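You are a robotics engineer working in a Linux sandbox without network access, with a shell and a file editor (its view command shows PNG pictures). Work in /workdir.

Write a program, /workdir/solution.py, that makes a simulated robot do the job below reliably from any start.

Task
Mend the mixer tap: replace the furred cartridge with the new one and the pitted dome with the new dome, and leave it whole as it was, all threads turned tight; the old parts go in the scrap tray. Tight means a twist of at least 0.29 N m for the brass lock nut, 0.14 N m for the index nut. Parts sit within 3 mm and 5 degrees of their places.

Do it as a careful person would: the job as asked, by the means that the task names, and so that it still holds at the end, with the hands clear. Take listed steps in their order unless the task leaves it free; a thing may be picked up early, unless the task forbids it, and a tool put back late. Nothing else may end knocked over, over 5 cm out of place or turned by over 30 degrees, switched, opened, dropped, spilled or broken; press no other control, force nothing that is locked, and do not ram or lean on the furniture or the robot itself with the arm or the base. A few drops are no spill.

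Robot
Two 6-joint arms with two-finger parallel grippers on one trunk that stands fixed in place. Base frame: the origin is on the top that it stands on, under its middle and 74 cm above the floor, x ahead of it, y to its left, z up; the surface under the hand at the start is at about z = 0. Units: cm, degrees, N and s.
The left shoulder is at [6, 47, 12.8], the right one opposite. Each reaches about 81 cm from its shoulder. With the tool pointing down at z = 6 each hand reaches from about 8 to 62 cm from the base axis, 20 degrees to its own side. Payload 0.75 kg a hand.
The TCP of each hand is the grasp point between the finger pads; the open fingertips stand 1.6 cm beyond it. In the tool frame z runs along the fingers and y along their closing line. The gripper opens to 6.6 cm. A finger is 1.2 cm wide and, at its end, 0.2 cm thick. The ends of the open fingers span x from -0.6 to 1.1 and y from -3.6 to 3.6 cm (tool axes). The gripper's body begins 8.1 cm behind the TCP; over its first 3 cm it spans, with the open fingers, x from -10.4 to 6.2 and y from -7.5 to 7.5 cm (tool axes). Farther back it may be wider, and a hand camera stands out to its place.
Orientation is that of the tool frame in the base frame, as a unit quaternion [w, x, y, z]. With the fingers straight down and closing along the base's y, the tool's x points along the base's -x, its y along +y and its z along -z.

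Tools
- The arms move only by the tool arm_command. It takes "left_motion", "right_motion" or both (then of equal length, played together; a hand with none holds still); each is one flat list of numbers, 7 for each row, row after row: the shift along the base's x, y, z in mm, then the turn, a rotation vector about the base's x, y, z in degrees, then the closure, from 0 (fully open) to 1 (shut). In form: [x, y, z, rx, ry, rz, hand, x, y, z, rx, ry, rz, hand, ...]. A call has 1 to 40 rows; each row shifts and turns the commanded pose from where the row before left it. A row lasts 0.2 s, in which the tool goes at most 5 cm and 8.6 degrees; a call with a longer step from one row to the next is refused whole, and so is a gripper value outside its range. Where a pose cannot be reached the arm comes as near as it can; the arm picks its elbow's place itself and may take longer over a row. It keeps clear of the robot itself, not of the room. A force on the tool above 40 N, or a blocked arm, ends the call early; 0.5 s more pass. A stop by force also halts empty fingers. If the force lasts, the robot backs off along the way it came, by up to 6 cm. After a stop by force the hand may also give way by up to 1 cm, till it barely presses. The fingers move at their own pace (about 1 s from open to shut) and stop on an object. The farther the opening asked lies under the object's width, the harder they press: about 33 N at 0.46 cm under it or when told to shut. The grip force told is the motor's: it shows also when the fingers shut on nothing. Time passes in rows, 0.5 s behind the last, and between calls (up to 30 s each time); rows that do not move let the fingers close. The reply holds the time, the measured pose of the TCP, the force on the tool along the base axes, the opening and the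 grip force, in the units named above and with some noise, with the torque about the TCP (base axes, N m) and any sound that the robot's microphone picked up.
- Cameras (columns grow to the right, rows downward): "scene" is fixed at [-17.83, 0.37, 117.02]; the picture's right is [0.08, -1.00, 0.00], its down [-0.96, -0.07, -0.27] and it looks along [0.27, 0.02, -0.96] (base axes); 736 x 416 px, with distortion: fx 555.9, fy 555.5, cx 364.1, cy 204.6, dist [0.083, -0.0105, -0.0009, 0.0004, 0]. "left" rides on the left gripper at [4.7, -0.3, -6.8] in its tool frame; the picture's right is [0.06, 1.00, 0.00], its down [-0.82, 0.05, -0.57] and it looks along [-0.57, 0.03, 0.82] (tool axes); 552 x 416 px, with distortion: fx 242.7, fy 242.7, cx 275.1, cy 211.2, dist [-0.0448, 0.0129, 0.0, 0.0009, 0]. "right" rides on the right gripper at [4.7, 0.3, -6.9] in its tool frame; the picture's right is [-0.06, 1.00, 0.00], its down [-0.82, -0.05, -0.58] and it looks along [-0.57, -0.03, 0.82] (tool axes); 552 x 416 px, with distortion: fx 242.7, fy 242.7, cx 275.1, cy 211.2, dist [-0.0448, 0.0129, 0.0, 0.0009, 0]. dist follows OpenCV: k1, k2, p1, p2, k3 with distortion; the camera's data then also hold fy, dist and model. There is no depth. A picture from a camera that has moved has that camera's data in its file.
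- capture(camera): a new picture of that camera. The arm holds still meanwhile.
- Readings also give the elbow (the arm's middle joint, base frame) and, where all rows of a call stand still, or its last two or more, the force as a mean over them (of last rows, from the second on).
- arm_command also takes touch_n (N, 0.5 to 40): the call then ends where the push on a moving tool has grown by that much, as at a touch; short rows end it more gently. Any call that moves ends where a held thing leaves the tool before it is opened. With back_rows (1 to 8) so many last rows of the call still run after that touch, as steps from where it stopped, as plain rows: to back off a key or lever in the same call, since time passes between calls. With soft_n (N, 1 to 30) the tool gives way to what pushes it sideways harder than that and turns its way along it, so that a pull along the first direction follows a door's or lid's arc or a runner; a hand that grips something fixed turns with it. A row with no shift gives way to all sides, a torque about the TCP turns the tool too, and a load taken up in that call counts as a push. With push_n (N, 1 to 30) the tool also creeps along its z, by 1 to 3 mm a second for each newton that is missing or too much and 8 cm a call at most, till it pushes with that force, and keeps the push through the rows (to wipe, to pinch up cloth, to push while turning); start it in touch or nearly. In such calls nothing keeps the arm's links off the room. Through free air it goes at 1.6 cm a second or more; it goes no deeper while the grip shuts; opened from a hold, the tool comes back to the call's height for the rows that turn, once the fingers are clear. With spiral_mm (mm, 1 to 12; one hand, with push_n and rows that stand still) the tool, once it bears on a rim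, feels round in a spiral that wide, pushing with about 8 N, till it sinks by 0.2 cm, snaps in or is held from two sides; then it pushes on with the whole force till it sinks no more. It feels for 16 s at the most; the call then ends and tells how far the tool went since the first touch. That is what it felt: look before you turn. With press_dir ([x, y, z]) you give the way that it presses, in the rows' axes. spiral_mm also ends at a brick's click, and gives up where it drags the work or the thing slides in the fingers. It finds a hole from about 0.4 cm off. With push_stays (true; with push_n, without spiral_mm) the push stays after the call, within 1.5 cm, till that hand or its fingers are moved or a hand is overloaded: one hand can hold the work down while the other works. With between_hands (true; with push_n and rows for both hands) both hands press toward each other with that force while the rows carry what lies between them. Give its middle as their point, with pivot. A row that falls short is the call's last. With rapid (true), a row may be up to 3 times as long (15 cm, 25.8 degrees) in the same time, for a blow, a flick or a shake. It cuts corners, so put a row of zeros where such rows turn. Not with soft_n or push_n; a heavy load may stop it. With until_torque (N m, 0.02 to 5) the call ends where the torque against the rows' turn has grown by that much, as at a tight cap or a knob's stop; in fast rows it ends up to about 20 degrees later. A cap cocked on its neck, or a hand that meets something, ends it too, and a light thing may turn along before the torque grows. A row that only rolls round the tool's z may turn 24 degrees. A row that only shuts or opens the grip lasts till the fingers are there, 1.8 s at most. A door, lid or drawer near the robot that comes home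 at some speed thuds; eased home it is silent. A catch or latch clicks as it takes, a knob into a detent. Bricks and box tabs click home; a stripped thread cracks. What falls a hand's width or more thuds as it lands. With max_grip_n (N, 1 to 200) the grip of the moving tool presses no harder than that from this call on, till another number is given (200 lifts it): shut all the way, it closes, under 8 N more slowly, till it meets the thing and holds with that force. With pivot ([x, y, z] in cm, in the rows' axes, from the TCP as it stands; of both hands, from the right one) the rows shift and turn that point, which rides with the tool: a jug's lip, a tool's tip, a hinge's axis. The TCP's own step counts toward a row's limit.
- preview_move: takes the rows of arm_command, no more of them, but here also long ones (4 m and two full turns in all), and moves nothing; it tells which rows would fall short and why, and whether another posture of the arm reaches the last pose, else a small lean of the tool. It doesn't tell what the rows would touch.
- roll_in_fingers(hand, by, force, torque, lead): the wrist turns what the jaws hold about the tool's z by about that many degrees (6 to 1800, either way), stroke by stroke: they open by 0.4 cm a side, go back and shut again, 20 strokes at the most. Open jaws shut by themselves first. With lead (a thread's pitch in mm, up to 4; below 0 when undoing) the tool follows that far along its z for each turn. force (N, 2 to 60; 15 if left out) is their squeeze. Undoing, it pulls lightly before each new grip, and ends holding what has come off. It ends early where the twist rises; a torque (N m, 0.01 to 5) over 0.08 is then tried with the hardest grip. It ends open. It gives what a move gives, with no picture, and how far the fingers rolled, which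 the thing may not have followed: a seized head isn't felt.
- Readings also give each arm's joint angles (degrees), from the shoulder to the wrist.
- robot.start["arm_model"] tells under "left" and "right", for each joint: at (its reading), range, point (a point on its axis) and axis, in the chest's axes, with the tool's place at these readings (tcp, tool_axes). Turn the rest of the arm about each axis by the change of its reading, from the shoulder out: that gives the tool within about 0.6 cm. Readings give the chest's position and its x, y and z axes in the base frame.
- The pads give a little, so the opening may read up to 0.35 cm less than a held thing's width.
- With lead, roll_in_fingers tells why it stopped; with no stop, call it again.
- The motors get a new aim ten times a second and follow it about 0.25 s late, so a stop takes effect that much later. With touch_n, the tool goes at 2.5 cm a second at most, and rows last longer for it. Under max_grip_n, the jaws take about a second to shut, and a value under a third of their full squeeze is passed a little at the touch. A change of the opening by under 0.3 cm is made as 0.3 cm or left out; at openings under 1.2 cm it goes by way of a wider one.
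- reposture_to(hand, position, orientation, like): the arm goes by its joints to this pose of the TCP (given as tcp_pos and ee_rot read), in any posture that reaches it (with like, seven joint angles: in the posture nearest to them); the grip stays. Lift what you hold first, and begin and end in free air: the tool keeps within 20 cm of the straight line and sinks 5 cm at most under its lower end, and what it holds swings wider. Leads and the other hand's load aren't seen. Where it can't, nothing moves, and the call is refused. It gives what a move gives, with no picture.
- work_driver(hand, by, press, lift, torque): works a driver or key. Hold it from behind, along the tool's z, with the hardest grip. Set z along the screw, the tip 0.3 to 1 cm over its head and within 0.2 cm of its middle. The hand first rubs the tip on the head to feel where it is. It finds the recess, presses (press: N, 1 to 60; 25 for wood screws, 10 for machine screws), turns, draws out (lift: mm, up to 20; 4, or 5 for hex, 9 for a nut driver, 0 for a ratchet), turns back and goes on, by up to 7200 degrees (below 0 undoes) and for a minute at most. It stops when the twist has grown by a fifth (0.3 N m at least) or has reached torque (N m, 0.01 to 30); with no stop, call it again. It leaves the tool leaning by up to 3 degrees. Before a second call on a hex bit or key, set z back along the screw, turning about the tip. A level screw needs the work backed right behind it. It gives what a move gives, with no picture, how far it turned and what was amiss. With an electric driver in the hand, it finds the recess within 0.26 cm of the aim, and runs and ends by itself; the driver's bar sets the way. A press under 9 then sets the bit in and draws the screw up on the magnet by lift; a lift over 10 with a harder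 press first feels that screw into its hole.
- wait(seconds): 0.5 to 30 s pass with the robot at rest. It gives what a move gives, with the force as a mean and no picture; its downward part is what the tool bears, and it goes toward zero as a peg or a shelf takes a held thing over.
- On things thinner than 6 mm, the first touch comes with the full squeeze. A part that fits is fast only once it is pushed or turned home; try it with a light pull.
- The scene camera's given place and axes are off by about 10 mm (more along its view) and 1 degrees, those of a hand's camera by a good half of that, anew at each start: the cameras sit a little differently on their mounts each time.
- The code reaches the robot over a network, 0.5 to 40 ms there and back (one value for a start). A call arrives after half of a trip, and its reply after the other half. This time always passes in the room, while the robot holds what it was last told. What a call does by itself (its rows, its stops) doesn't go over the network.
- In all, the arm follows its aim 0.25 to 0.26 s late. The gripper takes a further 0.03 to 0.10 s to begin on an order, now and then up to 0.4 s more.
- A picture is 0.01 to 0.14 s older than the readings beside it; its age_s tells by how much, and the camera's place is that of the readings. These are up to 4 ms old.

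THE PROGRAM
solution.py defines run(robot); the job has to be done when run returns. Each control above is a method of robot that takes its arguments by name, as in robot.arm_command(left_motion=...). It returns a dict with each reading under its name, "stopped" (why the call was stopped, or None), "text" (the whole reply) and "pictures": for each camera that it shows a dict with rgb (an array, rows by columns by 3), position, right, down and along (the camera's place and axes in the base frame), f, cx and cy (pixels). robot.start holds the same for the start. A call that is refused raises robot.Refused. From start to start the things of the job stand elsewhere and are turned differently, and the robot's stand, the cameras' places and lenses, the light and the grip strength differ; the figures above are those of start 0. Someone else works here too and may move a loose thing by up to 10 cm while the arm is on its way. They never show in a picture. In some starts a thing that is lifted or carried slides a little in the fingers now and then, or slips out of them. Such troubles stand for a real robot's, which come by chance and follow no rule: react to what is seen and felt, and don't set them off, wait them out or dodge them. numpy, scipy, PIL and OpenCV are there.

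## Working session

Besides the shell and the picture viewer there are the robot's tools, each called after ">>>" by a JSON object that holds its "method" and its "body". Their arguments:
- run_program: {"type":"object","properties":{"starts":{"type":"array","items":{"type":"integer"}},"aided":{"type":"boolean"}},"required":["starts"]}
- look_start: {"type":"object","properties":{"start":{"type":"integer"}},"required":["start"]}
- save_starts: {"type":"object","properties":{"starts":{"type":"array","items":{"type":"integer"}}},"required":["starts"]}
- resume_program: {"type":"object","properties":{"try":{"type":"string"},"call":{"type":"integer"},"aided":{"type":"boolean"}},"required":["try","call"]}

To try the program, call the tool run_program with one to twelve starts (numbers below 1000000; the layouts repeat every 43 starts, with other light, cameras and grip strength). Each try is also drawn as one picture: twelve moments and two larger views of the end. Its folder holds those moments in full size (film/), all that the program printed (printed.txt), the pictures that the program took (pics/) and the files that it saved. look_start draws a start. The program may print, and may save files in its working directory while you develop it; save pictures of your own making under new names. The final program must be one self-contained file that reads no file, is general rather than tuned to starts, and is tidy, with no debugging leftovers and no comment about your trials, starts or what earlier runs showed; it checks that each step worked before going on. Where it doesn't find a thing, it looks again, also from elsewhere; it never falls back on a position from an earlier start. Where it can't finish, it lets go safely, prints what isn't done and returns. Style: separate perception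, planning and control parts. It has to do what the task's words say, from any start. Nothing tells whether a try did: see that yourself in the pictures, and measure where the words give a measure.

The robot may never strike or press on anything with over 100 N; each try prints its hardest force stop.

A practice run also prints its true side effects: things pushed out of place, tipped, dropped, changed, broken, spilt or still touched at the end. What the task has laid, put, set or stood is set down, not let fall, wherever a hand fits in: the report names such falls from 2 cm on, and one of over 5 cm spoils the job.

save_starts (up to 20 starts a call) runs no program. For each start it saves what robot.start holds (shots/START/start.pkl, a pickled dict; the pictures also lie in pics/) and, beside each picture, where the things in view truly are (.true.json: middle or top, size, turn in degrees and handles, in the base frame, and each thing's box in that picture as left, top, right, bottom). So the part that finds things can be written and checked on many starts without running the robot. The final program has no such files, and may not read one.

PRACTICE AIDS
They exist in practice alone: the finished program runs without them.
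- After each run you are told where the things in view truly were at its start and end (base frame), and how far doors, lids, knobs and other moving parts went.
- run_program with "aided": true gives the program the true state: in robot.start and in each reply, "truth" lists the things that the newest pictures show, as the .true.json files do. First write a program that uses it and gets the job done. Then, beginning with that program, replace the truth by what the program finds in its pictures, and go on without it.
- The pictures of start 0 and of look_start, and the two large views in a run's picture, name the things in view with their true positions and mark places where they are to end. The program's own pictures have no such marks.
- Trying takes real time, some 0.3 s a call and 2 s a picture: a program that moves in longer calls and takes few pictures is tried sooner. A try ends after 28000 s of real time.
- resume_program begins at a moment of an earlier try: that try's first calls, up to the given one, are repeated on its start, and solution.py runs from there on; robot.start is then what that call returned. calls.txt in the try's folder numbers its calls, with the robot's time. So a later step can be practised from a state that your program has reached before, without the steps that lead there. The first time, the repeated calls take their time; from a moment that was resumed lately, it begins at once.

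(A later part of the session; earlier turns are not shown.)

>>> {"method": "run_program", "body": {"starts": [484,489,493,494,495,497,498,499,500,501,517,539]}}

```text
start 484: the program ran to its end; ended at 1290 s after 1144 calls; force stops 0; side effects: none; picture: runs/088_start484/film.png
truly, at the start (base frame, cm): new cartridge middle [24.5, -13.9, 5.0], turned -88.0 degrees; new dome middle [48.4, -16.6, 2.2], turned 46.0 degrees; tap lever middle [22.3, 3.0, 19.0], turned -150.0 degrees; index nut middle [24.0, 0.0, 20.5], turned -150.0 degrees; pitted dome middle [24.0, 0.0, 15.1], turned -150.0 degrees; mixer scrap top [20.8, -31.0, 0.4], turned -119.0 degrees; scrap tray middle [20.8, -31.0, 1.3], turned -119.0 degrees; tap leaflet middle [54.7, 30.1, 13.3], turned -71.0 degrees; large float middle [5.0, -24.0, 1.3], turned -79.0 degrees
truly, at the end (base frame, cm): new dome middle [24.0, 0.0, 15.1], turned 91.0 degrees; tap lever middle [22.3, 3.0, 19.0], turned -151.0 degrees; index nut middle [24.0, 0.0, 20.5], turned -64.0 degrees; furred cartridge middle [19.6, -26.7, 5.4], turned -150.0 degrees; pitted dome middle [21.6, -33.9, 2.6], turned 64.0 degrees; mixer scrap top [20.9, -31.0, 0.4], turned -119.0 degrees; tap leaflet middle [54.7, 30.1, 13.3], turned -71.0 degrees; scrap tray middle [20.9, -31.0, 1.3], turned -119.0 degrees; easing oil cap middle [66.0, -58.0, 15.2], turned -103.0 degrees
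The lock nut is tightened to about 0.55 N m.
The index nut is tightened to about 0.24 N m.
The tap is mended.

start 489: the program ran to its end; ended at 1214 s after 1128 calls; force stops 0; side effects: none; picture: runs/088_start489/film.png
truly, at the start (base frame, cm): new cartridge middle [27.7, -23.3, 5.0], turned -171.0 degrees; new dome middle [28.1, -14.5, 2.2], turned 27.0 degrees; tap lever middle [17.3, -2.0, 19.0], turned -150.0 degrees; index nut middle [19.0, -5.0, 20.5], turned -150.0 degrees; pitted dome middle [19.0, -5.0, 15.1], turned -150.0 degrees; mixer scrap top [23.7, -36.3, 0.4], turned -78.0 degrees; scrap tray middle [23.7, -36.3, 1.3], turned -78.0 degrees; easing oil cap middle [61.0, -63.0, 15.2], turned -103.0 degrees; tap grease lid middle [59.0, -50.0, 4.2], turned -86.0 degrees; tap grease tub middle [59.0, -50.0, 2.4], turned -86.0 degrees; easing oil can middle [61.0, -63.0, 8.0], turned -103.0 degrees; tap leaflet middle [39.8, 13.6, 13.3], turned -76.0 degrees
truly, at the end (base frame, cm): new dome middle [19.1, -5.1, 15.1], turned 162.0 degrees; tap lever middle [17.3, -2.0, 19.0], turned -150.0 degrees; index nut middle [19.0, -5.0, 20.5], turned -77.0 degrees; furred cartridge middle [26.1, -32.5, 5.4], turned -177.0 degrees; pitted dome middle [21.9, -38.8, 2.6], turned 105.0 degrees; mixer scrap top [23.7, -36.3, 0.4], turned -78.0 degrees; scrap tray middle [23.7, -36.3, 1.3], turned -78.0 degrees; easing oil cap middle [61.0, -63.0, 15.2], turned -103.0 degrees; tap grease lid middle [59.0, -50.0, 4.2], turned -86.0 degrees; tap leaflet middle [39.8, 13.6, 13.3], turned -76.0 degrees; tap grease tub middle [59.0, -50.0, 2.4], turned -86.0 degrees
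The lock nut is tightened to about 0.60 N m.
The index nut is not where it was; trying again.
The index nut is tightened to about 0.23 N m.
The tap is mended.

start 493: the program ran to its end; ended at 1262 s after 1165 calls; force stops 0; side effects: none; picture: runs/088_start493/film.png
truly, at the start (base frame, cm): new cartridge middle [20.1, -18.5, 5.0], turned 63.0 degrees; new dome middle [18.0, 5.0, 2.2], turned 131.0 degrees; tap lever middle [27.3, -2.0, 19.0], turned -150.0 degrees; index nut middle [29.0, -5.0, 20.5], turned -150.0 degrees; pitted dome middle [29.0, -5.0, 15.1], turned -150.0 degrees; mixer scrap top [37.1, -32.2, 0.4], turned -85.0 degrees; scrap tray middle [37.1, -32.2, 1.3], turned -85.0 degrees; large float middle [10.0, -29.0, 1.3], turned -79.0 degrees
truly, at the end (base frame, cm): new dome middle [29.0, -5.1, 15.1], turned 176.0 degrees; tap lever middle [27.4, -2.0, 19.0], turned -152.0 degrees; index nut middle [29.0, -5.0, 20.5], turned -83.0 degrees; furred cartridge middle [33.8, -29.3, 5.4], turned 165.0 degrees; pitted dome middle [39.4, -34.3, 2.6], turned -164.0 degrees; mixer scrap top [37.1, -32.2, 0.4], turned -85.0 degrees; scrap tray middle [37.1, -32.2, 1.3], turned -85.0 degrees; large float middle [10.0, -29.0, 1.3], turned -79.0 degrees
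The lock nut is tightened to about 0.63 N m.
The index nut is tightened to about 0.24 N m.
The tap is mended.

start 494: the program ran to its end; ended at 1198 s after 1113 calls; force stops 0; side effects: none; picture: runs/088_start494/film.png
truly, at the start (base frame, cm): new cartridge middle [12.1, -9.5, 5.0], turned 47.0 degrees; new dome middle [40.0, -20.4, 2.2], turned 126.0 degrees; tap lever middle [22.3, -2.0, 19.0], turned -150.0 degrees; index nut middle [24.0, -5.0, 20.5], turned -150.0 degrees; pitted dome middle [24.0, -5.0, 15.1], turned -150.0 degrees; mixer scrap top [25.2, -36.2, 0.4], turned -107.0 degrees; scrap tray middle [25.2, -36.2, 1.3], turned -107.0 degrees; large float middle [5.0, -29.0, 1.3], turned -79.0 degrees; tap leaflet middle [52.3, 24.0, 13.3], turned -84.0 degrees
truly, at the end (base frame, cm): new dome middle [24.0, -5.0, 15.1], turned 141.0 degrees; tap lever middle [22.3, -2.0, 19.0], turned -151.0 degrees; index nut middle [24.0, -5.0, 20.5], turned -82.0 degrees; furred cartridge middle [23.2, -32.3, 5.4], turned -179.0 degrees; pitted dome middle [26.8, -38.9, 2.6], turned -89.0 degrees; mixer scrap top [25.2, -36.2, 0.4], turned -107.0 degrees; scrap tray middle [25.2, -36.2, 1.3], turned -107.0 degrees; tap leaflet middle [52.3, 24.0, 13.3], turned -84.0 degrees; easing oil cap middle [66.0, -63.0, 15.2], turned -103.0 degrees
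The lock nut is tightened to about 0.51 N m.
The index nut is tightened to about 0.32 N m.
The tap is mended.

start 495: the program ran to its end; ended at 1383 s after 1189 calls; force stops 0; side effects: none; picture: runs/088_start495/film.png
truly, at the start (base frame, cm): new cartridge middle [32.4, -8.4, 5.0], turned -62.0 degrees; new dome middle [13.4, -5.6, 2.2], turned -158.0 degrees; tap lever middle [22.3, 3.0, 19.0], turned -150.0 degrees; index nut middle [24.0, 0.0, 20.5], turned -150.0 degrees; pitted dome middle [24.0, 0.0, 15.1], turned -150.0 degrees; mixer scrap top [18.9, -21.9, 0.4], turned -103.0 degrees; scrap tray middle [18.9, -21.9, 1.3], turned -103.0 degrees; tap leaflet middle [46.0, 27.5, 13.3], turned -83.0 degrees; large float middle [5.0, -24.0, 1.3], turned -79.0 degrees
truly, at the end (base frame, cm): new dome middle [24.1, 0.0, 15.1], turned -68.0 degrees; tap lever middle [22.4, 3.0, 19.0], turned -151.0 degrees; index nut middle [24.0, 0.0, 20.5], turned -65.0 degrees; furred cartridge middle [16.6, -18.2, 5.4], turned -135.0 degrees; pitted dome middle [20.4, -24.5, 2.6], turned -90.0 degrees; mixer scrap top [18.9, -21.9, 0.4], turned -103.0 degrees; tap leaflet middle [46.0, 27.5, 13.3], turned -83.0 degrees; easing oil cap middle [66.0, -58.0, 15.2], turned -103.0 degrees; scrap tray middle [18.9, -21.9, 1.3], turned -103.0 degrees
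The lock nut is tightened to about 0.69 N m.
The index nut is tightened to about 0.25 N m.
The tap is mended.

start 497: the program ran to its end; ended at 1235 s after 1140 calls; force stops 0; side effects: none; picture: runs/088_start497/film.png
truly, at the start (base frame, cm): new cartridge middle [18.1, -18.4, 5.0], turned 56.0 degrees; new dome middle [27.1, -14.1, 2.2], turned -56.0 degrees; tap lever middle [17.3, -2.0, 19.0], turned -150.0 degrees; index nut middle [19.0, -5.0, 20.5], turned -150.0 degrees; pitted dome middle [19.0, -5.0, 15.1], turned -150.0 degrees; mixer scrap top [31.9, -27.1, 0.4], turned -91.0 degrees; scrap tray middle [31.9, -27.1, 1.3], turned -91.0 degrees; tap leaflet middle [49.7, 15.4, 13.3], turned -107.0 degrees
truly, at the end (base frame, cm): new dome middle [19.0, -5.0, 15.1], turned 80.0 degrees; tap lever middle [17.3, -2.0, 19.0], turned -150.0 degrees; index nut middle [19.0, -5.0, 20.5], turned -79.0 degrees; furred cartridge middle [28.8, -24.1, 5.4], turned 149.0 degrees; pitted dome middle [34.0, -29.2, 2.6], turned -173.0 degrees; mixer scrap top [31.9, -27.1, 0.4], turned -91.0 degrees; easing oil cap middle [61.0, -63.0, 15.2], turned -103.0 degrees; scrap tray middle [31.9, -27.1, 1.3], turned -91.0 degrees; tap grease lid middle [59.0, -50.0, 4.2], turned -86.0 degrees; tap leaflet middle [49.7, 15.4, 13.3], turned -107.0 degrees; tap grease tub middle [59.0, -50.0, 2.4], turned -86.0 degrees
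The lock nut is tightened to about 0.52 N m.
The index nut is tightened to about 0.30 N m.
The tap is mended.

start 498: the program ran to its end; ended at 1243 s after 1151 calls; force stops 0; side effects: none; picture: runs/088_start498/film.png
truly, at the start (base frame, cm): new cartridge middle [11.3, -9.9, 5.0], turned -4.0 degrees; new dome middle [32.3, -18.5, 2.2], turned -163.0 degrees; tap lever middle [27.3, -2.0, 19.0], turned -150.0 degrees; index nut middle [29.0, -5.0, 20.5], turned -150.0 degrees; pitted dome middle [29.0, -5.0, 15.1], turned -150.0 degrees; mixer scrap top [28.7, -33.1, 0.4], turned -5.0 degrees; scrap tray middle [28.7, -33.1, 1.3], turned -5.0 degrees; large float middle [10.0, -29.0, 1.3], turned -79.0 degrees; tap leaflet middle [55.8, 25.7, 13.3], turned -91.0 degrees
truly, at the end (base frame, cm): new dome middle [29.0, -4.9, 15.1], turned -27.0 degrees; tap lever middle [27.4, -2.0, 19.0], turned -151.0 degrees; index nut middle [29.0, -5.0, 20.5], turned -76.0 degrees; furred cartridge middle [25.7, -29.8, 5.4], turned -165.0 degrees; pitted dome middle [30.8, -35.4, 2.6], turned 105.0 degrees; mixer scrap top [28.8, -33.1, 0.4], turned -5.0 degrees; scrap tray middle [28.8, -33.1, 1.3], turned -5.0 degrees; tap leaflet middle [55.8, 25.7, 13.3], turned -91.0 degrees; large float middle [10.0, -29.0, 1.3], turned -79.0 degrees
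The lock nut is tightened to about 0.65 N m.
The index nut is tightened to about 0.35 N m.
The tap is mended.

start 499: the program ran to its end; ended at 1132 s after 1058 calls; force stops 0; side effects: none; picture: runs/088_start499/film.png
truly, at the start (base frame, cm): new cartridge middle [9.0, 2.2, 5.0], turned -59.0 degrees; new dome middle [46.5, -3.9, 2.2], turned -150.0 degrees; tap lever middle [22.3, -2.0, 19.0], turned -150.0 degrees; index nut middle [24.0, -5.0, 20.5], turned -150.0 degrees; pitted dome middle [24.0, -5.0, 15.1], turned -150.0 degrees; mixer scrap top [21.0, -27.2, 0.4], turned -101.0 degrees; tap leaflet middle [40.4, 35.0, 13.3], turned -111.0 degrees; scrap tray middle [21.0, -27.2, 1.3], turned -101.0 degrees; large float middle [5.0, -29.0, 1.3], turned -79.0 degrees
truly, at the end (base frame, cm): new dome middle [24.0, -5.0, 15.1], turned -135.0 degrees; tap lever middle [22.3, -2.0, 19.0], turned -151.0 degrees; index nut middle [24.0, -5.0, 20.5], turned -62.0 degrees; furred cartridge middle [18.5, -23.5, 5.4], turned -178.0 degrees; pitted dome middle [22.8, -29.8, 2.6], turned -180.0 degrees; mixer scrap top [21.0, -27.2, 0.4], turned -101.0 degrees; tap leaflet middle [40.4, 35.0, 13.3], turned -111.0 degrees; scrap tray middle [21.0, -27.2, 1.3], turned -101.0 degrees; easing oil cap middle [66.0, -63.0, 15.2], turned -103.0 degrees
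The lock nut is tightened to about 0.66 N m.
The index nut is tightened to about 0.24 N m.
The tap is mended.

start 500: the program ran to its end; ended at 1158 s after 1095 calls; force stops 0; side effects: none; picture: runs/088_start500/film.png
truly, at the start (base frame, cm): new cartridge middle [9.4, -1.5, 5.0], turned -40.0 degrees; new dome middle [35.0, -2.3, 2.2], turned -8.0 degrees; tap lever middle [17.3, -2.0, 19.0], turned -150.0 degrees; index nut middle [19.0, -5.0, 20.5], turned -150.0 degrees; pitted dome middle [19.0, -5.0, 15.1], turned -150.0 degrees; mixer scrap top [21.9, -27.0, 0.4], turned -120.0 degrees; scrap tray middle [21.9, -27.0, 1.3], turned -120.0 degrees; tap leaflet middle [49.7, 26.3, 13.3], turned -91.0 degrees
truly, at the end (base frame, cm): new dome middle [19.0, -5.0, 15.1], turned 67.0 degrees; tap lever middle [17.2, -2.1, 19.0], turned -149.0 degrees; index nut middle [19.0, -5.0, 20.5], turned -67.0 degrees; furred cartridge middle [20.8, -22.8, 5.4], turned -150.0 degrees; pitted dome middle [22.8, -29.9, 2.6], turned 149.0 degrees; mixer scrap top [21.9, -27.0, 0.4], turned -120.0 degrees; tap leaflet middle [49.7, 26.3, 13.3], turned -91.0 degrees; easing oil cap middle [61.0, -63.0, 15.2], turned -103.0 degrees; scrap tray middle [21.9, -27.0, 1.3], turned -120.0 degrees; tap grease lid middle [59.0, -50.0, 4.2], turned -86.0 degrees
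The lock nut is tightened to about 0.55 N m.
The index nut is tightened to about 0.27 N m.
The tap is mended.

start 501: the program ran to its end; ended at 1364 s after 1186 calls; force stops 0; side effects: none; picture: runs/088_start501/film.png
truly, at the start (base frame, cm): new cartridge middle [10.8, 5.9, 5.0], turned -105.0 degrees; new dome middle [13.1, -10.2, 2.2], turned -142.0 degrees; tap lever middle [22.3, 3.0, 19.0], turned -150.0 degrees; index nut middle [24.0, 0.0, 20.5], turned -150.0 degrees; pitted dome middle [24.0, 0.0, 15.1], turned -150.0 degrees; mixer scrap top [36.7, -24.3, 0.4], turned -64.0 degrees; tap leaflet middle [46.2, 30.4, 13.3], turned -82.0 degrees; scrap tray middle [36.7, -24.3, 1.3], turned -64.0 degrees; large float middle [5.0, -24.0, 1.3], turned -79.0 degrees
truly, at the end (base frame, cm): new dome middle [24.0, 0.1, 15.1], turned -67.0 degrees; tap lever middle [22.2, 2.9, 19.0], turned -149.0 degrees; index nut middle [24.0, 0.0, 20.5], turned -83.0 degrees; furred cartridge middle [32.3, -22.9, 5.4], turned 180.0 degrees; pitted dome middle [39.5, -25.3, 2.6], turned -151.0 degrees; mixer scrap top [36.7, -24.3, 0.4], turned -64.0 degrees; tap leaflet middle [46.2, 30.4, 13.3], turned -82.0 degrees; scrap tray middle [36.7, -24.3, 1.3], turned -64.0 degrees; easing oil cap middle [66.0, -58.0, 15.2], turned -103.0 degrees
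The lock nut is tightened to about 0.58 N m.
The index nut is tightened to about 0.26 N m.
The tap is mended.

start 517: the program ran to its end; ended at 1353 s after 1173 calls; force stops 0; side effects: none; picture: runs/088_start517/film.png
truly, at the start (base frame, cm): new cartridge middle [30.6, 12.4, 5.0], turned 169.0 degrees; new dome middle [37.1, -9.6, 2.2], turned -168.0 degrees; tap lever middle [22.3, 3.0, 19.0], turned -150.0 degrees; index nut middle [24.0, 0.0, 20.5], turned -150.0 degrees; pitted dome middle [24.0, 0.0, 15.1], turned -150.0 degrees; mixer scrap top [25.5, -28.1, 0.4], turned -77.0 degrees; tap leaflet middle [40.4, 41.1, 13.3], turned -85.0 degrees; scrap tray middle [25.5, -28.1, 1.3], turned -77.0 degrees; large float middle [5.0, -24.0, 1.3], turned -79.0 degrees
truly, at the end (base frame, cm): new cartridge middle [24.1, 0.0, 15.6], turned 169.0 degrees; new dome middle [24.0, 0.0, 15.1], turned 178.0 degrees; brass lock nut middle [24.0, 0.0, 14.7], turned -155.0 degrees; tap lever middle [22.3, 3.0, 19.0], turned -151.0 degrees; index nut middle [24.0, 0.0, 20.5], turned -63.0 degrees; furred cartridge middle [27.9, -24.2, 5.4], turned -165.0 degrees; pitted dome middle [23.9, -30.6, 2.6], turned -180.0 degrees; mixer scrap top [25.5, -28.1, 0.4], turned -77.0 degrees; tap leaflet middle [40.4, 41.1, 13.3], turned -85.0 degrees; scrap tray middle [25.5, -28.1, 1.3], turned -77.0 degrees; easing oil cap middle [66.0, -58.0, 15.2], turned -103.0 degrees
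The lock nut is tightened to about 0.49 N m.
The index nut is tightened to about 0.24 N m.
The tap is mended.

start 539: the program ran to its end; ended at 1350 s after 1176 calls; force stops 0; side effects: none; picture: runs/088_start539/film.png
truly, at the start (base frame, cm): new cartridge middle [29.8, -6.6, 5.0], turned -49.0 degrees; new dome middle [13.4, 13.9, 2.2], turned 172.0 degrees; tap lever middle [17.3, 3.0, 19.0], turned -150.0 degrees; index nut middle [19.0, 0.0, 20.5], turned -150.0 degrees; pitted dome middle [19.0, 0.0, 15.1], turned -150.0 degrees; mixer scrap top [26.6, -19.9, 0.4], turned -115.0 degrees; scrap tray middle [26.6, -19.9, 1.3], turned -115.0 degrees; tap leaflet middle [43.9, 36.0, 13.3], turned -109.0 degrees; large float middle [0.0, -24.0, 1.3], turned -79.0 degrees
truly, at the end (base frame, cm): new cartridge middle [19.0, 0.0, 15.6], turned -65.0 degrees; new dome middle [19.0, 0.1, 15.1], turned -97.0 degrees; brass lock nut middle [19.0, 0.0, 14.7], turned 168.0 degrees; tap lever middle [17.2, 2.9, 19.0], turned -149.0 degrees; index nut middle [19.0, 0.0, 20.5], turned -62.0 degrees; furred cartridge middle [25.0, -15.6, 5.4], turned -151.0 degrees; pitted dome middle [27.6, -22.5, 2.6], turned -106.0 degrees; mixer scrap top [26.6, -19.9, 0.4], turned -115.0 degrees; tap leaflet middle [43.9, 36.0, 13.3], turned -109.0 degrees; easing oil cap middle [61.0, -58.0, 15.2], turned -103.0 degrees; tap grease lid middle [59.0, -45.0, 4.2], turned -86.0 degrees; easing oil can middle [61.0, -58.0, 8.0], turned -103.0 degrees
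The lock nut is tightened to about 0.62 N m.
The new dome is not where it was; trying again.
The index nut is tightened to about 0.25 N m.
The tap is mended.
```

```bash
cd /workdir/dev && ls -t x_*.py | head -20; for f in $(ls -t x_*.py | grep -v x_dev | head -8); do echo "== $f"; head -c 900 $f; echo; done
```

```text
x_dev.py
x_slip.py
x_left.py
x_mast.py
x_barred.py
x_guard.py
x_probe_twist.py
x_gap.py
x_settle.py
x_exp.py
x_q.py
x_p.py
x_probe.py
x_run.py
x_early.py
== x_slip.py

SRNG=np.random.default_rng(int(os.getcwd().split('start')[-1])*7+globals().get('SEED',82))
_carry2=Hand.carry
def carry2(s,part):
    DEV['slip']=None; r=_carry2(s,part)
    n=DEV.setdefault('slips',[])
    if len(n)<4 and n.count(part)<1 and SRNG.uniform()<0.42: DEV['slip']=SRNG.uniform(2,52)
    return r
Hand.carry=carry2
_travel=Hand.travel
def travel(s,path):
    if s.part and s.held and DEV.get('slip'):
        p=s.pose.p
        for k,q in enumerate(path):
            n=s.model.tool(q).p; DEV['slip']-=np.linalg.norm(n-p); p=n
            if DEV['slip']<=0:
                DEV['slip']=None; DEV['slips'].append(s.part); _travel(s,path[:k+1]); log('SLIP',s.part.name,s.foot,'from tap',(s.foot-s.tap)[:2])
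                held=s.held; s.open(min(6.6,s.width+0.9)); s.rest(4); s.close(30); s.held=held; s.rest(1); log('NOT SLIPPED'); return _travel(s,path[k:])
    return _travel(s,path)
Ha
== x_left.py

def knock(job):
    h=job.hand; part=h.part; b=job.bench
    if part is not LEVER or DEV.get('gap'): return
    DEV['gap']=1
    spots=b.cells[b.bare]; spots=spots[(b.room_for(part,spots,0)>4.5)&(spots[:,0]>8)]
    obs=b.obstacles(); tree=cKDTree(obs[:,:2]); found=None
    for spot in sorted(spots[np.linalg.norm((spots-h.chain.shoulder)[:,:2],axis=1)<59],key=lambda s:np.linalg.norm(s-job.left.chain.shoulder))[:150]:
        for t in (0,40,-40,80,-80,130,-130):
            goal=hand_pose(at_height(spot,1.0+part.grip),heading(spot-h.chain.shoulder)+t); q=h.model.joints_for(goal)
            if q is None or tree.query(surface(part.shape,goal@h.hold)[:,:2])[0].min()<1.5: continue
            if room_on_way_up(h.model,goal,part.width+1.0,obs)>0.8 and h.way_to(goal): found=goal; break
        if found: break
    if not found: log('no left spot'); return
    h.go(found); log('LEFTDROP',part.na
== x_mast.py

def knock(job):
    h=job.hand; part=h.part; b=job.bench; start=int(os.getcwd().split('start')[-1])
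    want,ang={442:(LEVER,-75),434:(LEVER,-40),445:(INDEX_NUT,-70),441:(INDEX_NUT,-25),428:(LOCK_NUT,-80),439:(LOCK_NUT,-35),422:(OLD_DOME,-60),438:(OLD_CARTRIDGE,-60)}[start]
    if part is not want or DEV.get('gap'): return
    DEV['gap']=1
    spot=MAST_PLACE+level(ang)*(5.35+part.shape.radius)
    for z,t in itertools.product(np.arange(0.5,14,0.5),(0,180,25,-25,155,-155)):
        goal=hand_pose(at_height(spot,z+part.grip),ang+t); q=h.model.joints_for(goal)
        if part is LEVER and (goal@h.hold).R[:,0]@level(ang)<0: continue
        if q is not None and abs(q[5])<170 and room_on_way_up(h.model,goal,part.width+1.0,b.obstacles())>0.6 and clearance(h.model,q-h.model.offsets,part.width+1,MAST)>0.5: break
    h.go(goal.shifted(UP*10)); h.settle(goal.shifted(UP*10),within=0.1); h.slide(g
== x_barred.py


def run(robot):
    start = robot.start
    start["pictures"] = {**robot.capture(camera="right")["pictures"], **robot.capture(camera="left")["pictures"]}
    job = Job(robot)
    hand = job.hand
    if start["right_gripper_force"] > 10:
        hand.closure, hand.held = 1.0, hand.width
    for k in range(4):
        try:
            print("from", hand.pose.p.round(2), hand.width)
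            hand.glide(hand.pose.shifted(UP * 4), step=0.6)
            print("risen", hand.pose.p.round(2), hand.width)
            hand.retreat()
            print("clear", hand.pose.p.round(2), hand.width)
            break
        except Trouble as trouble:
            print(repr(trouble), hand.pose.p.round(2), hand.force)

== x_guard.py


def run(robot):
    import pickle, re
    model = ArmModel(pickle.load(open("/workdir/shots/0/start.pkl", "rb")), "right") if "arm_model" not in robot.start else None
    start = dict(robot.start)
    if "right" not in start.get("pictures", {}):
        start["pictures"] = robot.capture(camera="right")["pictures"]
    model = model or ArmModel(start, "right")
    q0 = model.chain.joints_in(start)
    p0 = model.tool(q0)
    rng = np.random.default_rng(1)
    out = []
    while len(out) < 900:
        z = rng.choice([2.0, 4.0, 6.0, 10.0, 15.0, 22.0, 30.0])
        yaw, pitch = rng.uniform(0, 360), rng.choice([0, 0, 10, -10, 20, -20, 30, -30, 40])
        way = level(rng.uniform(-110, 10))
        opening = rng.choice([2.3, 4.4, 6.6])
        far = hand_pose(way * 24 + UP * z, yaw, pitch)
        near = hand_pose(way * 2 + UP * z, yaw, pitch)
        qf, qn = model.joints_for(far), model
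== x_probe_twist.py
import numpy as np
from scipy.spatial.transform import Rotation
def run(robot):
    r = robot.start
    print('width', r['right_grip_width'], 'tcp', r['right_tcp_pos'], 'joints', r['right_joint angles'])
    w,x,y,z = r['right_ee_rot']; ax = Rotation.from_quat([x,y,z,w]).as_matrix()[:,2]
    def step(a):
        robot.arm_command(right_motion=[0,0,0,*(ax*a).tolist(),1], max_grip_n=30)
        r = robot.arm_command(right_motion=[0,0,0,0,0,0,1]*3)
        t = [i for i in robot.capture(camera='right').get('truth',[]) if 'index' in str(i)]
        print(a, 'w', r['right_grip_width'], 'twist %.2f' % (-np.array(r['right_wrist_torque'])@ax), str(t)[:170], [l for l in r['text'].splitlines() if 'heard' in l])
    step(0)
    for a in [3]*5+[-3]*12+[-20]*3: step(a)

== x_gap.py

def knock(job):
    h=job.hand; part=h.part; b=job.bench; start=int(os.getcwd().split('start')[-1])
    want={411:LOCK_NUT,368:LOCK_NUT,325:INDEX_NUT,402:LOCK_NUT,403:INDEX_NUT,360:OLD_DOME,406:OLD_CARTRIDGE,363:LOCK_NUT}[start]
    if part is not want or DEV.get('gap'): return
    DEV['gap']=1; c,d=b.loose[NEW_CARTRIDGE].p,b.loose[NEW_DOME].p
    spot=c+unit(d-c)*(1.9+part.shape.radius)
    for z,t in itertools.product(np.arange(1.5,14),(0,180)):
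        goal=hand_pose(at_height(spot,z+part.grip),heading(d-c)+t); q=h.model.joints_for(goal)
        if q is not None and abs(q[5])<160 and room_on_way_up(h.model,goal,part.width+1.4,b.obstacles())>0.5: break
    h.go(goal.shifted(UP*10)); h.settle(goal.shifted(UP*10),within=0.1); h.slide(goal,4.0,0.7); log('GAP',part.name,h.foot); h.open(min(6.6,part.width+1.4)); h.rest(8); raise Trouble('test drop')
_nb=Bench.neighbours
def nb(s,p):
    r=
== x_settle.py

def stress(job):
    h=job.hand
    for k in range(14):
        n=DEV['n']
        try:
            h.open(INDEX_NUT.opening)
            h.go(h.over_tap(24.7,h.stroke_yaw(-1 if k%2==0 else 1)))
            if k>=8:
                h.go(h.over_tap(25.0,h.outward)); n1=DEV['n']; h.settle(h.on_axis(24.1+0.1*(k-8),h.outward),(0,0,3),within=0.15); log('STRESS high',DEV['n']-n1,'elbow %.0f'%h.q[2],h.aim-h.q); continue
            g=h.on_axis(21.7,h.stroke_yaw(-1 if k%2==0 else 1))
            h._come_down(INDEX_NUT,standing(g.p-UP*2),g)
            log('STRESS ok',DEV['n']-n,h.error(g),'elbow %.0f'%h.q[2],h.edges[0],h.edges[1])
        except Trouble as e:
            log('STRESS fail',DEV['n']-n,e,h.edges[0],h.edges[1])
_steps2=Job.steps
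Job.steps=lambda s:_steps2(s)[:1]+[('stress',lambda:stress(s))]
_read2=Arm._read
def read2(s,r):
    _read2(s,r)
    if hasattr(s,'aim'): print('      q',s
```

```bash
cd /workdir/dev && sed -e 's/SRNG.uniform()<0.42: DEV\[.slip.\]=SRNG.uniform(2,52)/True: DEV["slip"]=SRNG.uniform(8,48)/' x_slip.py > x_slip1.py && printf '\nNSTEPS=2\n' >> x_slip1.py && grep -n "uniform" x_slip1.py && ./mk.sh p0_geometry.py p1_see.py p2_plan.py p3_arm.py p4_hand.py p5_job.py x_dev.py x_slip1.py
```

```text
7:    if len(n)<4 and n.count(part)<1 and True: DEV["slip"]=SRNG.uniform(8,48)
```

>>> {"method": "run_program", "body": {"starts": [484,489,493,494,495,497,498,499,500,501,517,539], "aided": true}}

```text
start 484: the program ran to its end; ended at 547 s after 385 calls; force stops 0; side effects: none; picture: runs/089_start484/film.png
truly, at the start (base frame, cm): new cartridge middle [24.5, -13.9, 5.0], turned -88.0 degrees; new dome middle [48.4, -16.6, 2.2], turned 46.0 degrees; tap lever middle [22.3, 3.0, 19.0], turned -150.0 degrees; index nut middle [24.0, 0.0, 20.5], turned -150.0 degrees; pitted dome middle [24.0, 0.0, 15.1], turned -150.0 degrees; mixer scrap top [20.8, -31.0, 0.4], turned -119.0 degrees; scrap tray middle [20.8, -31.0, 1.3], turned -119.0 degrees; tap leaflet middle [54.7, 30.1, 13.3], turned -71.0 degrees; large float middle [5.0, -24.0, 1.3], turned -79.0 degrees
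truly, at the end (base frame, cm): new cartridge middle [24.8, -12.3, 5.0], turned -107.0 degrees; new dome middle [48.4, -16.6, 2.2], turned 46.0 degrees; tap lever middle [22.3, 3.0, 19.0], turned -150.0 degrees; index nut middle [9.5, -11.9, 0.8], turned 75.0 degrees; pitted dome middle [24.0, 0.0, 15.1], turned -150.0 degrees; mixer scrap top [20.4, -31.3, 0.4], turned -118.0 degrees; tap leaflet middle [54.7, 30.1, 13.3], turned -71.0 degrees; scrap tray middle [20.4, -31.3, 1.3], turned -118.0 degrees; easing oil cap middle [66.0, -58.0, 15.2], turned -103.0 degrees
The part left the fingers; trying again.
The tap is mended.

start 489: the program ran to its end; ended at 6376 s after 3721 calls; force stops 0; side effects: none; picture: runs/089_start489/film.png
truly, at the start (base frame, cm): new cartridge middle [27.7, -23.3, 5.0], turned -171.0 degrees; new dome middle [28.1, -14.5, 2.2], turned 27.0 degrees; tap lever middle [17.3, -2.0, 19.0], turned -150.0 degrees; index nut middle [19.0, -5.0, 20.5], turned -150.0 degrees; pitted dome middle [19.0, -5.0, 15.1], turned -150.0 degrees; mixer scrap top [23.7, -36.3, 0.4], turned -78.0 degrees; scrap tray middle [23.7, -36.3, 1.3], turned -78.0 degrees; easing oil cap middle [61.0, -63.0, 15.2], turned -103.0 degrees; tap grease lid middle [59.0, -50.0, 4.2], turned -86.0 degrees; tap grease tub middle [59.0, -50.0, 2.4], turned -86.0 degrees; easing oil can middle [61.0, -63.0, 8.0], turned -103.0 degrees; tap leaflet middle [39.8, 13.6, 13.3], turned -76.0 degrees
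truly, at the end (base frame, cm): new cartridge middle [7.2, -20.1, 5.0], turned 172.0 degrees; new dome middle [28.1, -14.5, 2.2], turned 27.0 degrees; tap lever middle [17.3, -2.0, 19.0], turned -150.0 degrees; index nut middle [28.3, 15.6, 1.2], turned -163.0 degrees; pitted dome middle [19.0, -5.0, 15.1], turned -150.0 degrees; mixer scrap top [23.7, -36.3, 0.4], turned -78.0 degrees; scrap tray middle [23.7, -36.3, 1.3], turned -78.0 degrees; easing oil cap middle [61.0, -63.0, 15.2], turned -103.0 degrees; tap grease lid middle [59.0, -50.0, 4.2], turned -86.0 degrees; tap grease tub middle [59.0, -50.0, 2.4], turned -86.0 degrees; tap leaflet middle [39.9, 13.7, 13.3], turned -76.0 degrees
The part left the fingers; trying again.
The index nut is not to be seen; trying again.
The index nut is not to be seen; trying again.
The index nut is not to be seen; trying again.
The part left the fingers; trying again.
A pose is out of reach; trying again.
The index nut has fallen over and can't be stood up; trying again.
The index nut has fallen over and can't be stood up; trying again.
The part left the fingers; trying again.
Stopped: the index nut has fallen over and can't be stood up. Not done: taking off the index nut.

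start 493: the program ran to its end; ended at 254 s after 209 calls; force stops 0; side effects: none; picture: runs/089_start493/film.png
truly, at the start (base frame, cm): new cartridge middle [20.1, -18.5, 5.0], turned 63.0 degrees; new dome middle [18.0, 5.0, 2.2], turned 131.0 degrees; tap lever middle [27.3, -2.0, 19.0], turned -150.0 degrees; index nut middle [29.0, -5.0, 20.5], turned -150.0 degrees; pitted dome middle [29.0, -5.0, 15.1], turned -150.0 degrees; mixer scrap top [37.1, -32.2, 0.4], turned -85.0 degrees; scrap tray middle [37.1, -32.2, 1.3], turned -85.0 degrees; large float middle [10.0, -29.0, 1.3], turned -79.0 degrees
truly, at the end (base frame, cm): new cartridge middle [20.1, -18.5, 5.0], turned 63.0 degrees; new dome middle [18.0, 5.0, 2.2], turned 131.0 degrees; tap lever middle [27.3, -2.0, 19.0], turned -150.0 degrees; index nut middle [14.1, -7.4, 0.8], turned -61.0 degrees; pitted dome middle [29.0, -5.0, 15.1], turned -150.0 degrees; mixer scrap top [37.1, -32.2, 0.4], turned -85.0 degrees; scrap tray middle [37.1, -32.2, 1.3], turned -85.0 degrees; large float middle [10.0, -29.0, 1.3], turned -79.0 degrees
The tap is mended.

start 494: the program ran to its end; ended at 402 s after 307 calls; force stops 0; side effects: none; picture: runs/089_start494/film.png
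truly, at the start (base frame, cm): new cartridge middle [12.1, -9.5, 5.0], turned 47.0 degrees; new dome middle [40.0, -20.4, 2.2], turned 126.0 degrees; tap lever middle [22.3, -2.0, 19.0], turned -150.0 degrees; index nut middle [24.0, -5.0, 20.5], turned -150.0 degrees; pitted dome middle [24.0, -5.0, 15.1], turned -150.0 degrees; mixer scrap top [25.2, -36.2, 0.4], turned -107.0 degrees; scrap tray middle [25.2, -36.2, 1.3], turned -107.0 degrees; large float middle [5.0, -29.0, 1.3], turned -79.0 degrees; tap leaflet middle [52.3, 24.0, 13.3], turned -84.0 degrees
truly, at the end (base frame, cm): new cartridge middle [12.1, -9.5, 5.0], turned 47.0 degrees; new dome middle [40.0, -20.4, 2.2], turned 126.0 degrees; tap lever middle [22.3, -2.0, 19.0], turned -150.0 degrees; index nut middle [15.1, -22.2, 0.8], turned -107.0 degrees; pitted dome middle [24.0, -5.0, 15.1], turned -150.0 degrees; mixer scrap top [25.2, -36.2, 0.4], turned -107.0 degrees; scrap tray middle [25.2, -36.2, 1.3], turned -107.0 degrees; tap leaflet middle [52.3, 24.0, 13.3], turned -84.0 degrees; easing oil cap middle [66.0, -63.0, 15.2], turned -103.0 degrees
The part left the fingers; trying again.
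The tap is mended.

start 495: the program ran to its end; ended at 793 s after 539 calls; force stops 0; side effects: none; picture: runs/089_start495/film.png
truly, at the start (base frame, cm): new cartridge middle [32.4, -8.4, 5.0], turned -62.0 degrees; new dome middle [13.4, -5.6, 2.2], turned -158.0 degrees; tap lever middle [22.3, 3.0, 19.0], turned -150.0 degrees; index nut middle [24.0, 0.0, 20.5], turned -150.0 degrees; pitted dome middle [24.0, 0.0, 15.1], turned -150.0 degrees; mixer scrap top [18.9, -21.9, 0.4], turned -103.0 degrees; scrap tray middle [18.9, -21.9, 1.3], turned -103.0 degrees; tap leaflet middle [46.0, 27.5, 13.3], turned -83.0 degrees; large float middle [5.0, -24.0, 1.3], turned -79.0 degrees
truly, at the end (base frame, cm): new cartridge middle [32.4, -8.4, 5.0], turned -62.0 degrees; new dome middle [13.4, -5.6, 2.2], turned -158.0 degrees; tap lever middle [22.3, 3.0, 19.0], turned -150.0 degrees; index nut middle [34.9, -20.1, 0.8], turned 102.0 degrees; pitted dome middle [24.0, 0.0, 15.1], turned -150.0 degrees; mixer scrap top [18.9, -21.9, 0.4], turned -103.0 degrees; tap leaflet middle [46.0, 27.5, 13.3], turned -83.0 degrees; easing oil cap middle [66.0, -58.0, 15.2], turned -103.0 degrees
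The part left the fingers; trying again.
The tap is mended.

start 497: the program ran to its end; ended at 6521 s after 3623 calls; force stops 0; side effects: none; picture: runs/089_start497/film.png
truly, at the start (base frame, cm): new cartridge middle [18.1, -18.4, 5.0], turned 56.0 degrees; new dome middle [27.1, -14.1, 2.2], turned -56.0 degrees; tap lever middle [17.3, -2.0, 19.0], turned -150.0 degrees; index nut middle [19.0, -5.0, 20.5], turned -150.0 degrees; pitted dome middle [19.0, -5.0, 15.1], turned -150.0 degrees; mixer scrap top [31.9, -27.1, 0.4], turned -91.0 degrees; scrap tray middle [31.9, -27.1, 1.3], turned -91.0 degrees; tap leaflet middle [49.7, 15.4, 13.3], turned -107.0 degrees
truly, at the end (base frame, cm): new cartridge middle [17.0, -23.9, 5.0], turned 160.0 degrees; new dome middle [-5.7, -25.7, 2.2], turned 132.0 degrees; tap lever middle [17.3, -2.0, 19.0], turned -150.0 degrees; index nut middle [19.4, -13.8, 1.2], turned 45.0 degrees; pitted dome middle [19.0, -5.0, 15.1], turned -150.0 degrees; mixer scrap top [31.9, -27.1, 0.4], turned -91.0 degrees; easing oil cap middle [61.0, -63.0, 15.2], turned -103.0 degrees; scrap tray middle [31.9, -27.1, 1.3], turned -91.0 degrees; tap grease lid middle [59.0, -50.0, 4.2], turned -86.0 degrees; tap grease tub middle [59.0, -50.0, 2.4], turned -86.0 degrees
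The part left the fingers; trying again.
The index nut is not to be seen; trying again.
The part left the fingers; trying again.
The part left the fingers; trying again.
The new dome has fallen over and can't be stood up; trying again.
The new dome has fallen over and can't be stood up; trying again.
The new dome has fallen over and can't be stood up; trying again.
The new dome has fallen over and can't be stood up; trying again.
The new dome has fallen over and can't be stood up; trying again.
The fingers don't hold the new dome; trying again.
The index nut is not to be seen; trying again.
The index nut has fallen over and can't be stood up; trying again.
The index nut has fallen over and can't be stood up; trying again.
Stopped: the index nut has fallen over and can't be stood up. Not done: taking off the index nut.

start 498: the program ran to its end; ended at 337 s after 264 calls; force stops 0; side effects: none; picture: runs/089_start498/film.png
truly, at the start (base frame, cm): new cartridge middle [11.3, -9.9, 5.0], turned -4.0 degrees; new dome middle [32.3, -18.5, 2.2], turned -163.0 degrees; tap lever middle [27.3, -2.0, 19.0], turned -150.0 degrees; index nut middle [29.0, -5.0, 20.5], turned -150.0 degrees; pitted dome middle [29.0, -5.0, 15.1], turned -150.0 degrees; mixer scrap top [28.7, -33.1, 0.4], turned -5.0 degrees; scrap tray middle [28.7, -33.1, 1.3], turned -5.0 degrees; large float middle [10.0, -29.0, 1.3], turned -79.0 degrees; tap leaflet middle [55.8, 25.7, 13.3], turned -91.0 degrees
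truly, at the end (base frame, cm): new cartridge middle [11.3, -9.9, 5.0], turned -4.0 degrees; new dome middle [32.3, -18.5, 2.2], turned -163.0 degrees; tap lever middle [27.3, -2.0, 19.0], turned -150.0 degrees; index nut middle [44.4, -22.8, 0.8], turned -105.0 degrees; pitted dome middle [29.0, -5.0, 15.1], turned -150.0 degrees; mixer scrap top [28.7, -33.1, 0.4], turned -5.0 degrees; scrap tray middle [28.7, -33.1, 1.3], turned -5.0 degrees; tap leaflet middle [55.8, 25.7, 13.3], turned -91.0 degrees; large float middle [10.0, -29.0, 1.3], turned -79.0 degrees
The part left the fingers; trying again.
The tap is mended.

start 499: the program ran to its end; ended at 338 s after 267 calls; force stops 0; side effects: none; picture: runs/089_start499/film.png
truly, at the start (base frame, cm): new cartridge middle [9.0, 2.2, 5.0], turned -59.0 degrees; new dome middle [46.5, -3.9, 2.2], turned -150.0 degrees; tap lever middle [22.3, -2.0, 19.0], turned -150.0 degrees; index nut middle [24.0, -5.0, 20.5], turned -150.0 degrees; pitted dome middle [24.0, -5.0, 15.1], turned -150.0 degrees; mixer scrap top [21.0, -27.2, 0.4], turned -101.0 degrees; tap leaflet middle [40.4, 35.0, 13.3], turned -111.0 degrees; scrap tray middle [21.0, -27.2, 1.3], turned -101.0 degrees; large float middle [5.0, -29.0, 1.3], turned -79.0 degrees
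truly, at the end (base frame, cm): new cartridge middle [9.0, 2.2, 5.0], turned -59.0 degrees; new dome middle [46.5, -3.9, 2.2], turned -150.0 degrees; tap lever middle [22.3, -2.0, 19.0], turned -150.0 degrees; index nut middle [8.9, -12.8, 0.8], turned -64.0 degrees; pitted dome middle [24.0, -5.0, 15.1], turned -150.0 degrees; mixer scrap top [21.0, -27.2, 0.4], turned -101.0 degrees; tap leaflet middle [40.4, 35.0, 13.3], turned -111.0 degrees; scrap tray middle [21.0, -27.2, 1.3], turned -101.0 degrees; easing oil cap middle [66.0, -63.0, 15.2], turned -103.0 degrees
The part left the fingers; trying again.
The tap is mended.

start 500: the program ran to its end; ended at 323 s after 254 calls; force stops 0; side effects: none; picture: runs/089_start500/film.png
truly, at the start (base frame, cm): new cartridge middle [9.4, -1.5, 5.0], turned -40.0 degrees; new dome middle [35.0, -2.3, 2.2], turned -8.0 degrees; tap lever middle [17.3, -2.0, 19.0], turned -150.0 degrees; index nut middle [19.0, -5.0, 20.5], turned -150.0 degrees; pitted dome middle [19.0, -5.0, 15.1], turned -150.0 degrees; mixer scrap top [21.9, -27.0, 0.4], turned -120.0 degrees; scrap tray middle [21.9, -27.0, 1.3], turned -120.0 degrees; tap leaflet middle [49.7, 26.3, 13.3], turned -91.0 degrees
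truly, at the end (base frame, cm): new cartridge middle [9.4, -1.5, 5.0], turned -40.0 degrees; new dome middle [35.0, -2.3, 2.2], turned -8.0 degrees; tap lever middle [17.3, -2.0, 19.0], turned -150.0 degrees; index nut middle [37.1, -16.9, 0.8], turned -89.0 degrees; pitted dome middle [19.0, -5.0, 15.1], turned -150.0 degrees; mixer scrap top [21.9, -27.0, 0.4], turned -120.0 degrees; tap leaflet middle [49.7, 26.3, 13.3], turned -91.0 degrees; easing oil cap middle [61.0, -63.0, 15.2], turned -103.0 degrees; scrap tray middle [21.9, -27.0, 1.3], turned -120.0 degrees; tap grease lid middle [59.0, -50.0, 4.2], turned -86.0 degrees
The part left the fingers; trying again.
The tap is mended.

start 501: the program ran to its end; ended at 543 s after 385 calls; force stops 0; side effects: none; picture: runs/089_start501/film.png
truly, at the start (base frame, cm): new cartridge middle [10.8, 5.9, 5.0], turned -105.0 degrees; new dome middle [13.1, -10.2, 2.2], turned -142.0 degrees; tap lever middle [22.3, 3.0, 19.0], turned -150.0 degrees; index nut middle [24.0, 0.0, 20.5], turned -150.0 degrees; pitted dome middle [24.0, 0.0, 15.1], turned -150.0 degrees; mixer scrap top [36.7, -24.3, 0.4], turned -64.0 degrees; tap leaflet middle [46.2, 30.4, 13.3], turned -82.0 degrees; scrap tray middle [36.7, -24.3, 1.3], turned -64.0 degrees; large float middle [5.0, -24.0, 1.3], turned -79.0 degrees
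truly, at the end (base frame, cm): new cartridge middle [10.8, 5.9, 5.0], turned -105.0 degrees; new dome middle [13.6, -3.1, 2.2], turned -143.0 degrees; tap lever middle [22.3, 3.0, 19.0], turned -150.0 degrees; index nut middle [18.9, -21.6, 0.8], turned 30.0 degrees; pitted dome middle [24.0, 0.0, 15.1], turned -150.0 degrees; mixer scrap top [36.7, -24.3, 0.4], turned -64.0 degrees; tap leaflet middle [46.2, 30.4, 13.3], turned -82.0 degrees; scrap tray middle [36.7, -24.3, 1.3], turned -64.0 degrees; easing oil cap middle [66.0, -58.0, 15.2], turned -103.0 degrees
The part left the fingers; trying again.
The tap is mended.

start 517: the program ran to its end; ended at 625 s after 435 calls; force stops 0; side effects: none; picture: runs/089_start517/film.png
truly, at the start (base frame, cm): new cartridge middle [30.6, 12.4, 5.0], turned 169.0 degrees; new dome middle [37.1, -9.6, 2.2], turned -168.0 degrees; tap lever middle [22.3, 3.0, 19.0], turned -150.0 degrees; index nut middle [24.0, 0.0, 20.5], turned -150.0 degrees; pitted dome middle [24.0, 0.0, 15.1], turned -150.0 degrees; mixer scrap top [25.5, -28.1, 0.4], turned -77.0 degrees; tap leaflet middle [40.4, 41.1, 13.3], turned -85.0 degrees; scrap tray middle [25.5, -28.1, 1.3], turned -77.0 degrees; large float middle [5.0, -24.0, 1.3], turned -79.0 degrees
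truly, at the end (base frame, cm): new cartridge middle [30.6, 12.4, 5.0], turned 169.0 degrees; new dome middle [37.1, -9.6, 2.2], turned -168.0 degrees; tap lever middle [22.3, 3.0, 19.0], turned -150.0 degrees; index nut middle [10.3, -11.9, 0.8], turned -120.0 degrees; pitted dome middle [24.0, 0.0, 15.1], turned -150.0 degrees; mixer scrap top [25.5, -28.1, 0.4], turned -77.0 degrees; tap leaflet middle [40.4, 41.1, 13.3], turned -85.0 degrees; scrap tray middle [25.5, -28.1, 1.3], turned -77.0 degrees; easing oil cap middle [66.0, -58.0, 15.2], turned -103.0 degrees
The part left the fingers; trying again.
The tap is mended.

start 539: the program ran to its end; ended at 550 s after 376 calls; force stops 0; side effects: none; picture: runs/089_start539/film.png
truly, at the start (base frame, cm): new cartridge middle [29.8, -6.6, 5.0], turned -49.0 degrees; new dome middle [13.4, 13.9, 2.2], turned 172.0 degrees; tap lever middle [17.3, 3.0, 19.0], turned -150.0 degrees; index nut middle [19.0, 0.0, 20.5], turned -150.0 degrees; pitted dome middle [19.0, 0.0, 15.1], turned -150.0 degrees; mixer scrap top [26.6, -19.9, 0.4], turned -115.0 degrees; scrap tray middle [26.6, -19.9, 1.3], turned -115.0 degrees; tap leaflet middle [43.9, 36.0, 13.3], turned -109.0 degrees; large float middle [0.0, -24.0, 1.3], turned -79.0 degrees
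truly, at the end (base frame, cm): new cartridge middle [29.8, -6.6, 5.0], turned -49.0 degrees; new dome middle [13.4, 13.9, 2.2], turned 172.0 degrees; tap lever middle [17.3, 3.0, 19.0], turned -150.0 degrees; index nut middle [10.5, -17.5, 0.8], turned 127.0 degrees; pitted dome middle [19.0, 0.0, 15.1], turned -150.0 degrees; mixer scrap top [26.6, -19.9, 0.4], turned -115.0 degrees; tap leaflet middle [43.9, 36.0, 13.3], turned -109.0 degrees; easing oil cap middle [61.0, -58.0, 15.2], turned -103.0 degrees; tap grease lid middle [59.0, -45.0, 4.2], turned -86.0 degrees; easing oil can middle [61.0, -58.0, 8.0], turned -103.0 degrees; tap grease tub middle [59.0, -45.0, 2.4], turned -86.0 degrees
The part left the fingers; trying again.
The fingers don't hold the index nut; trying again.
The tap is mended.
```

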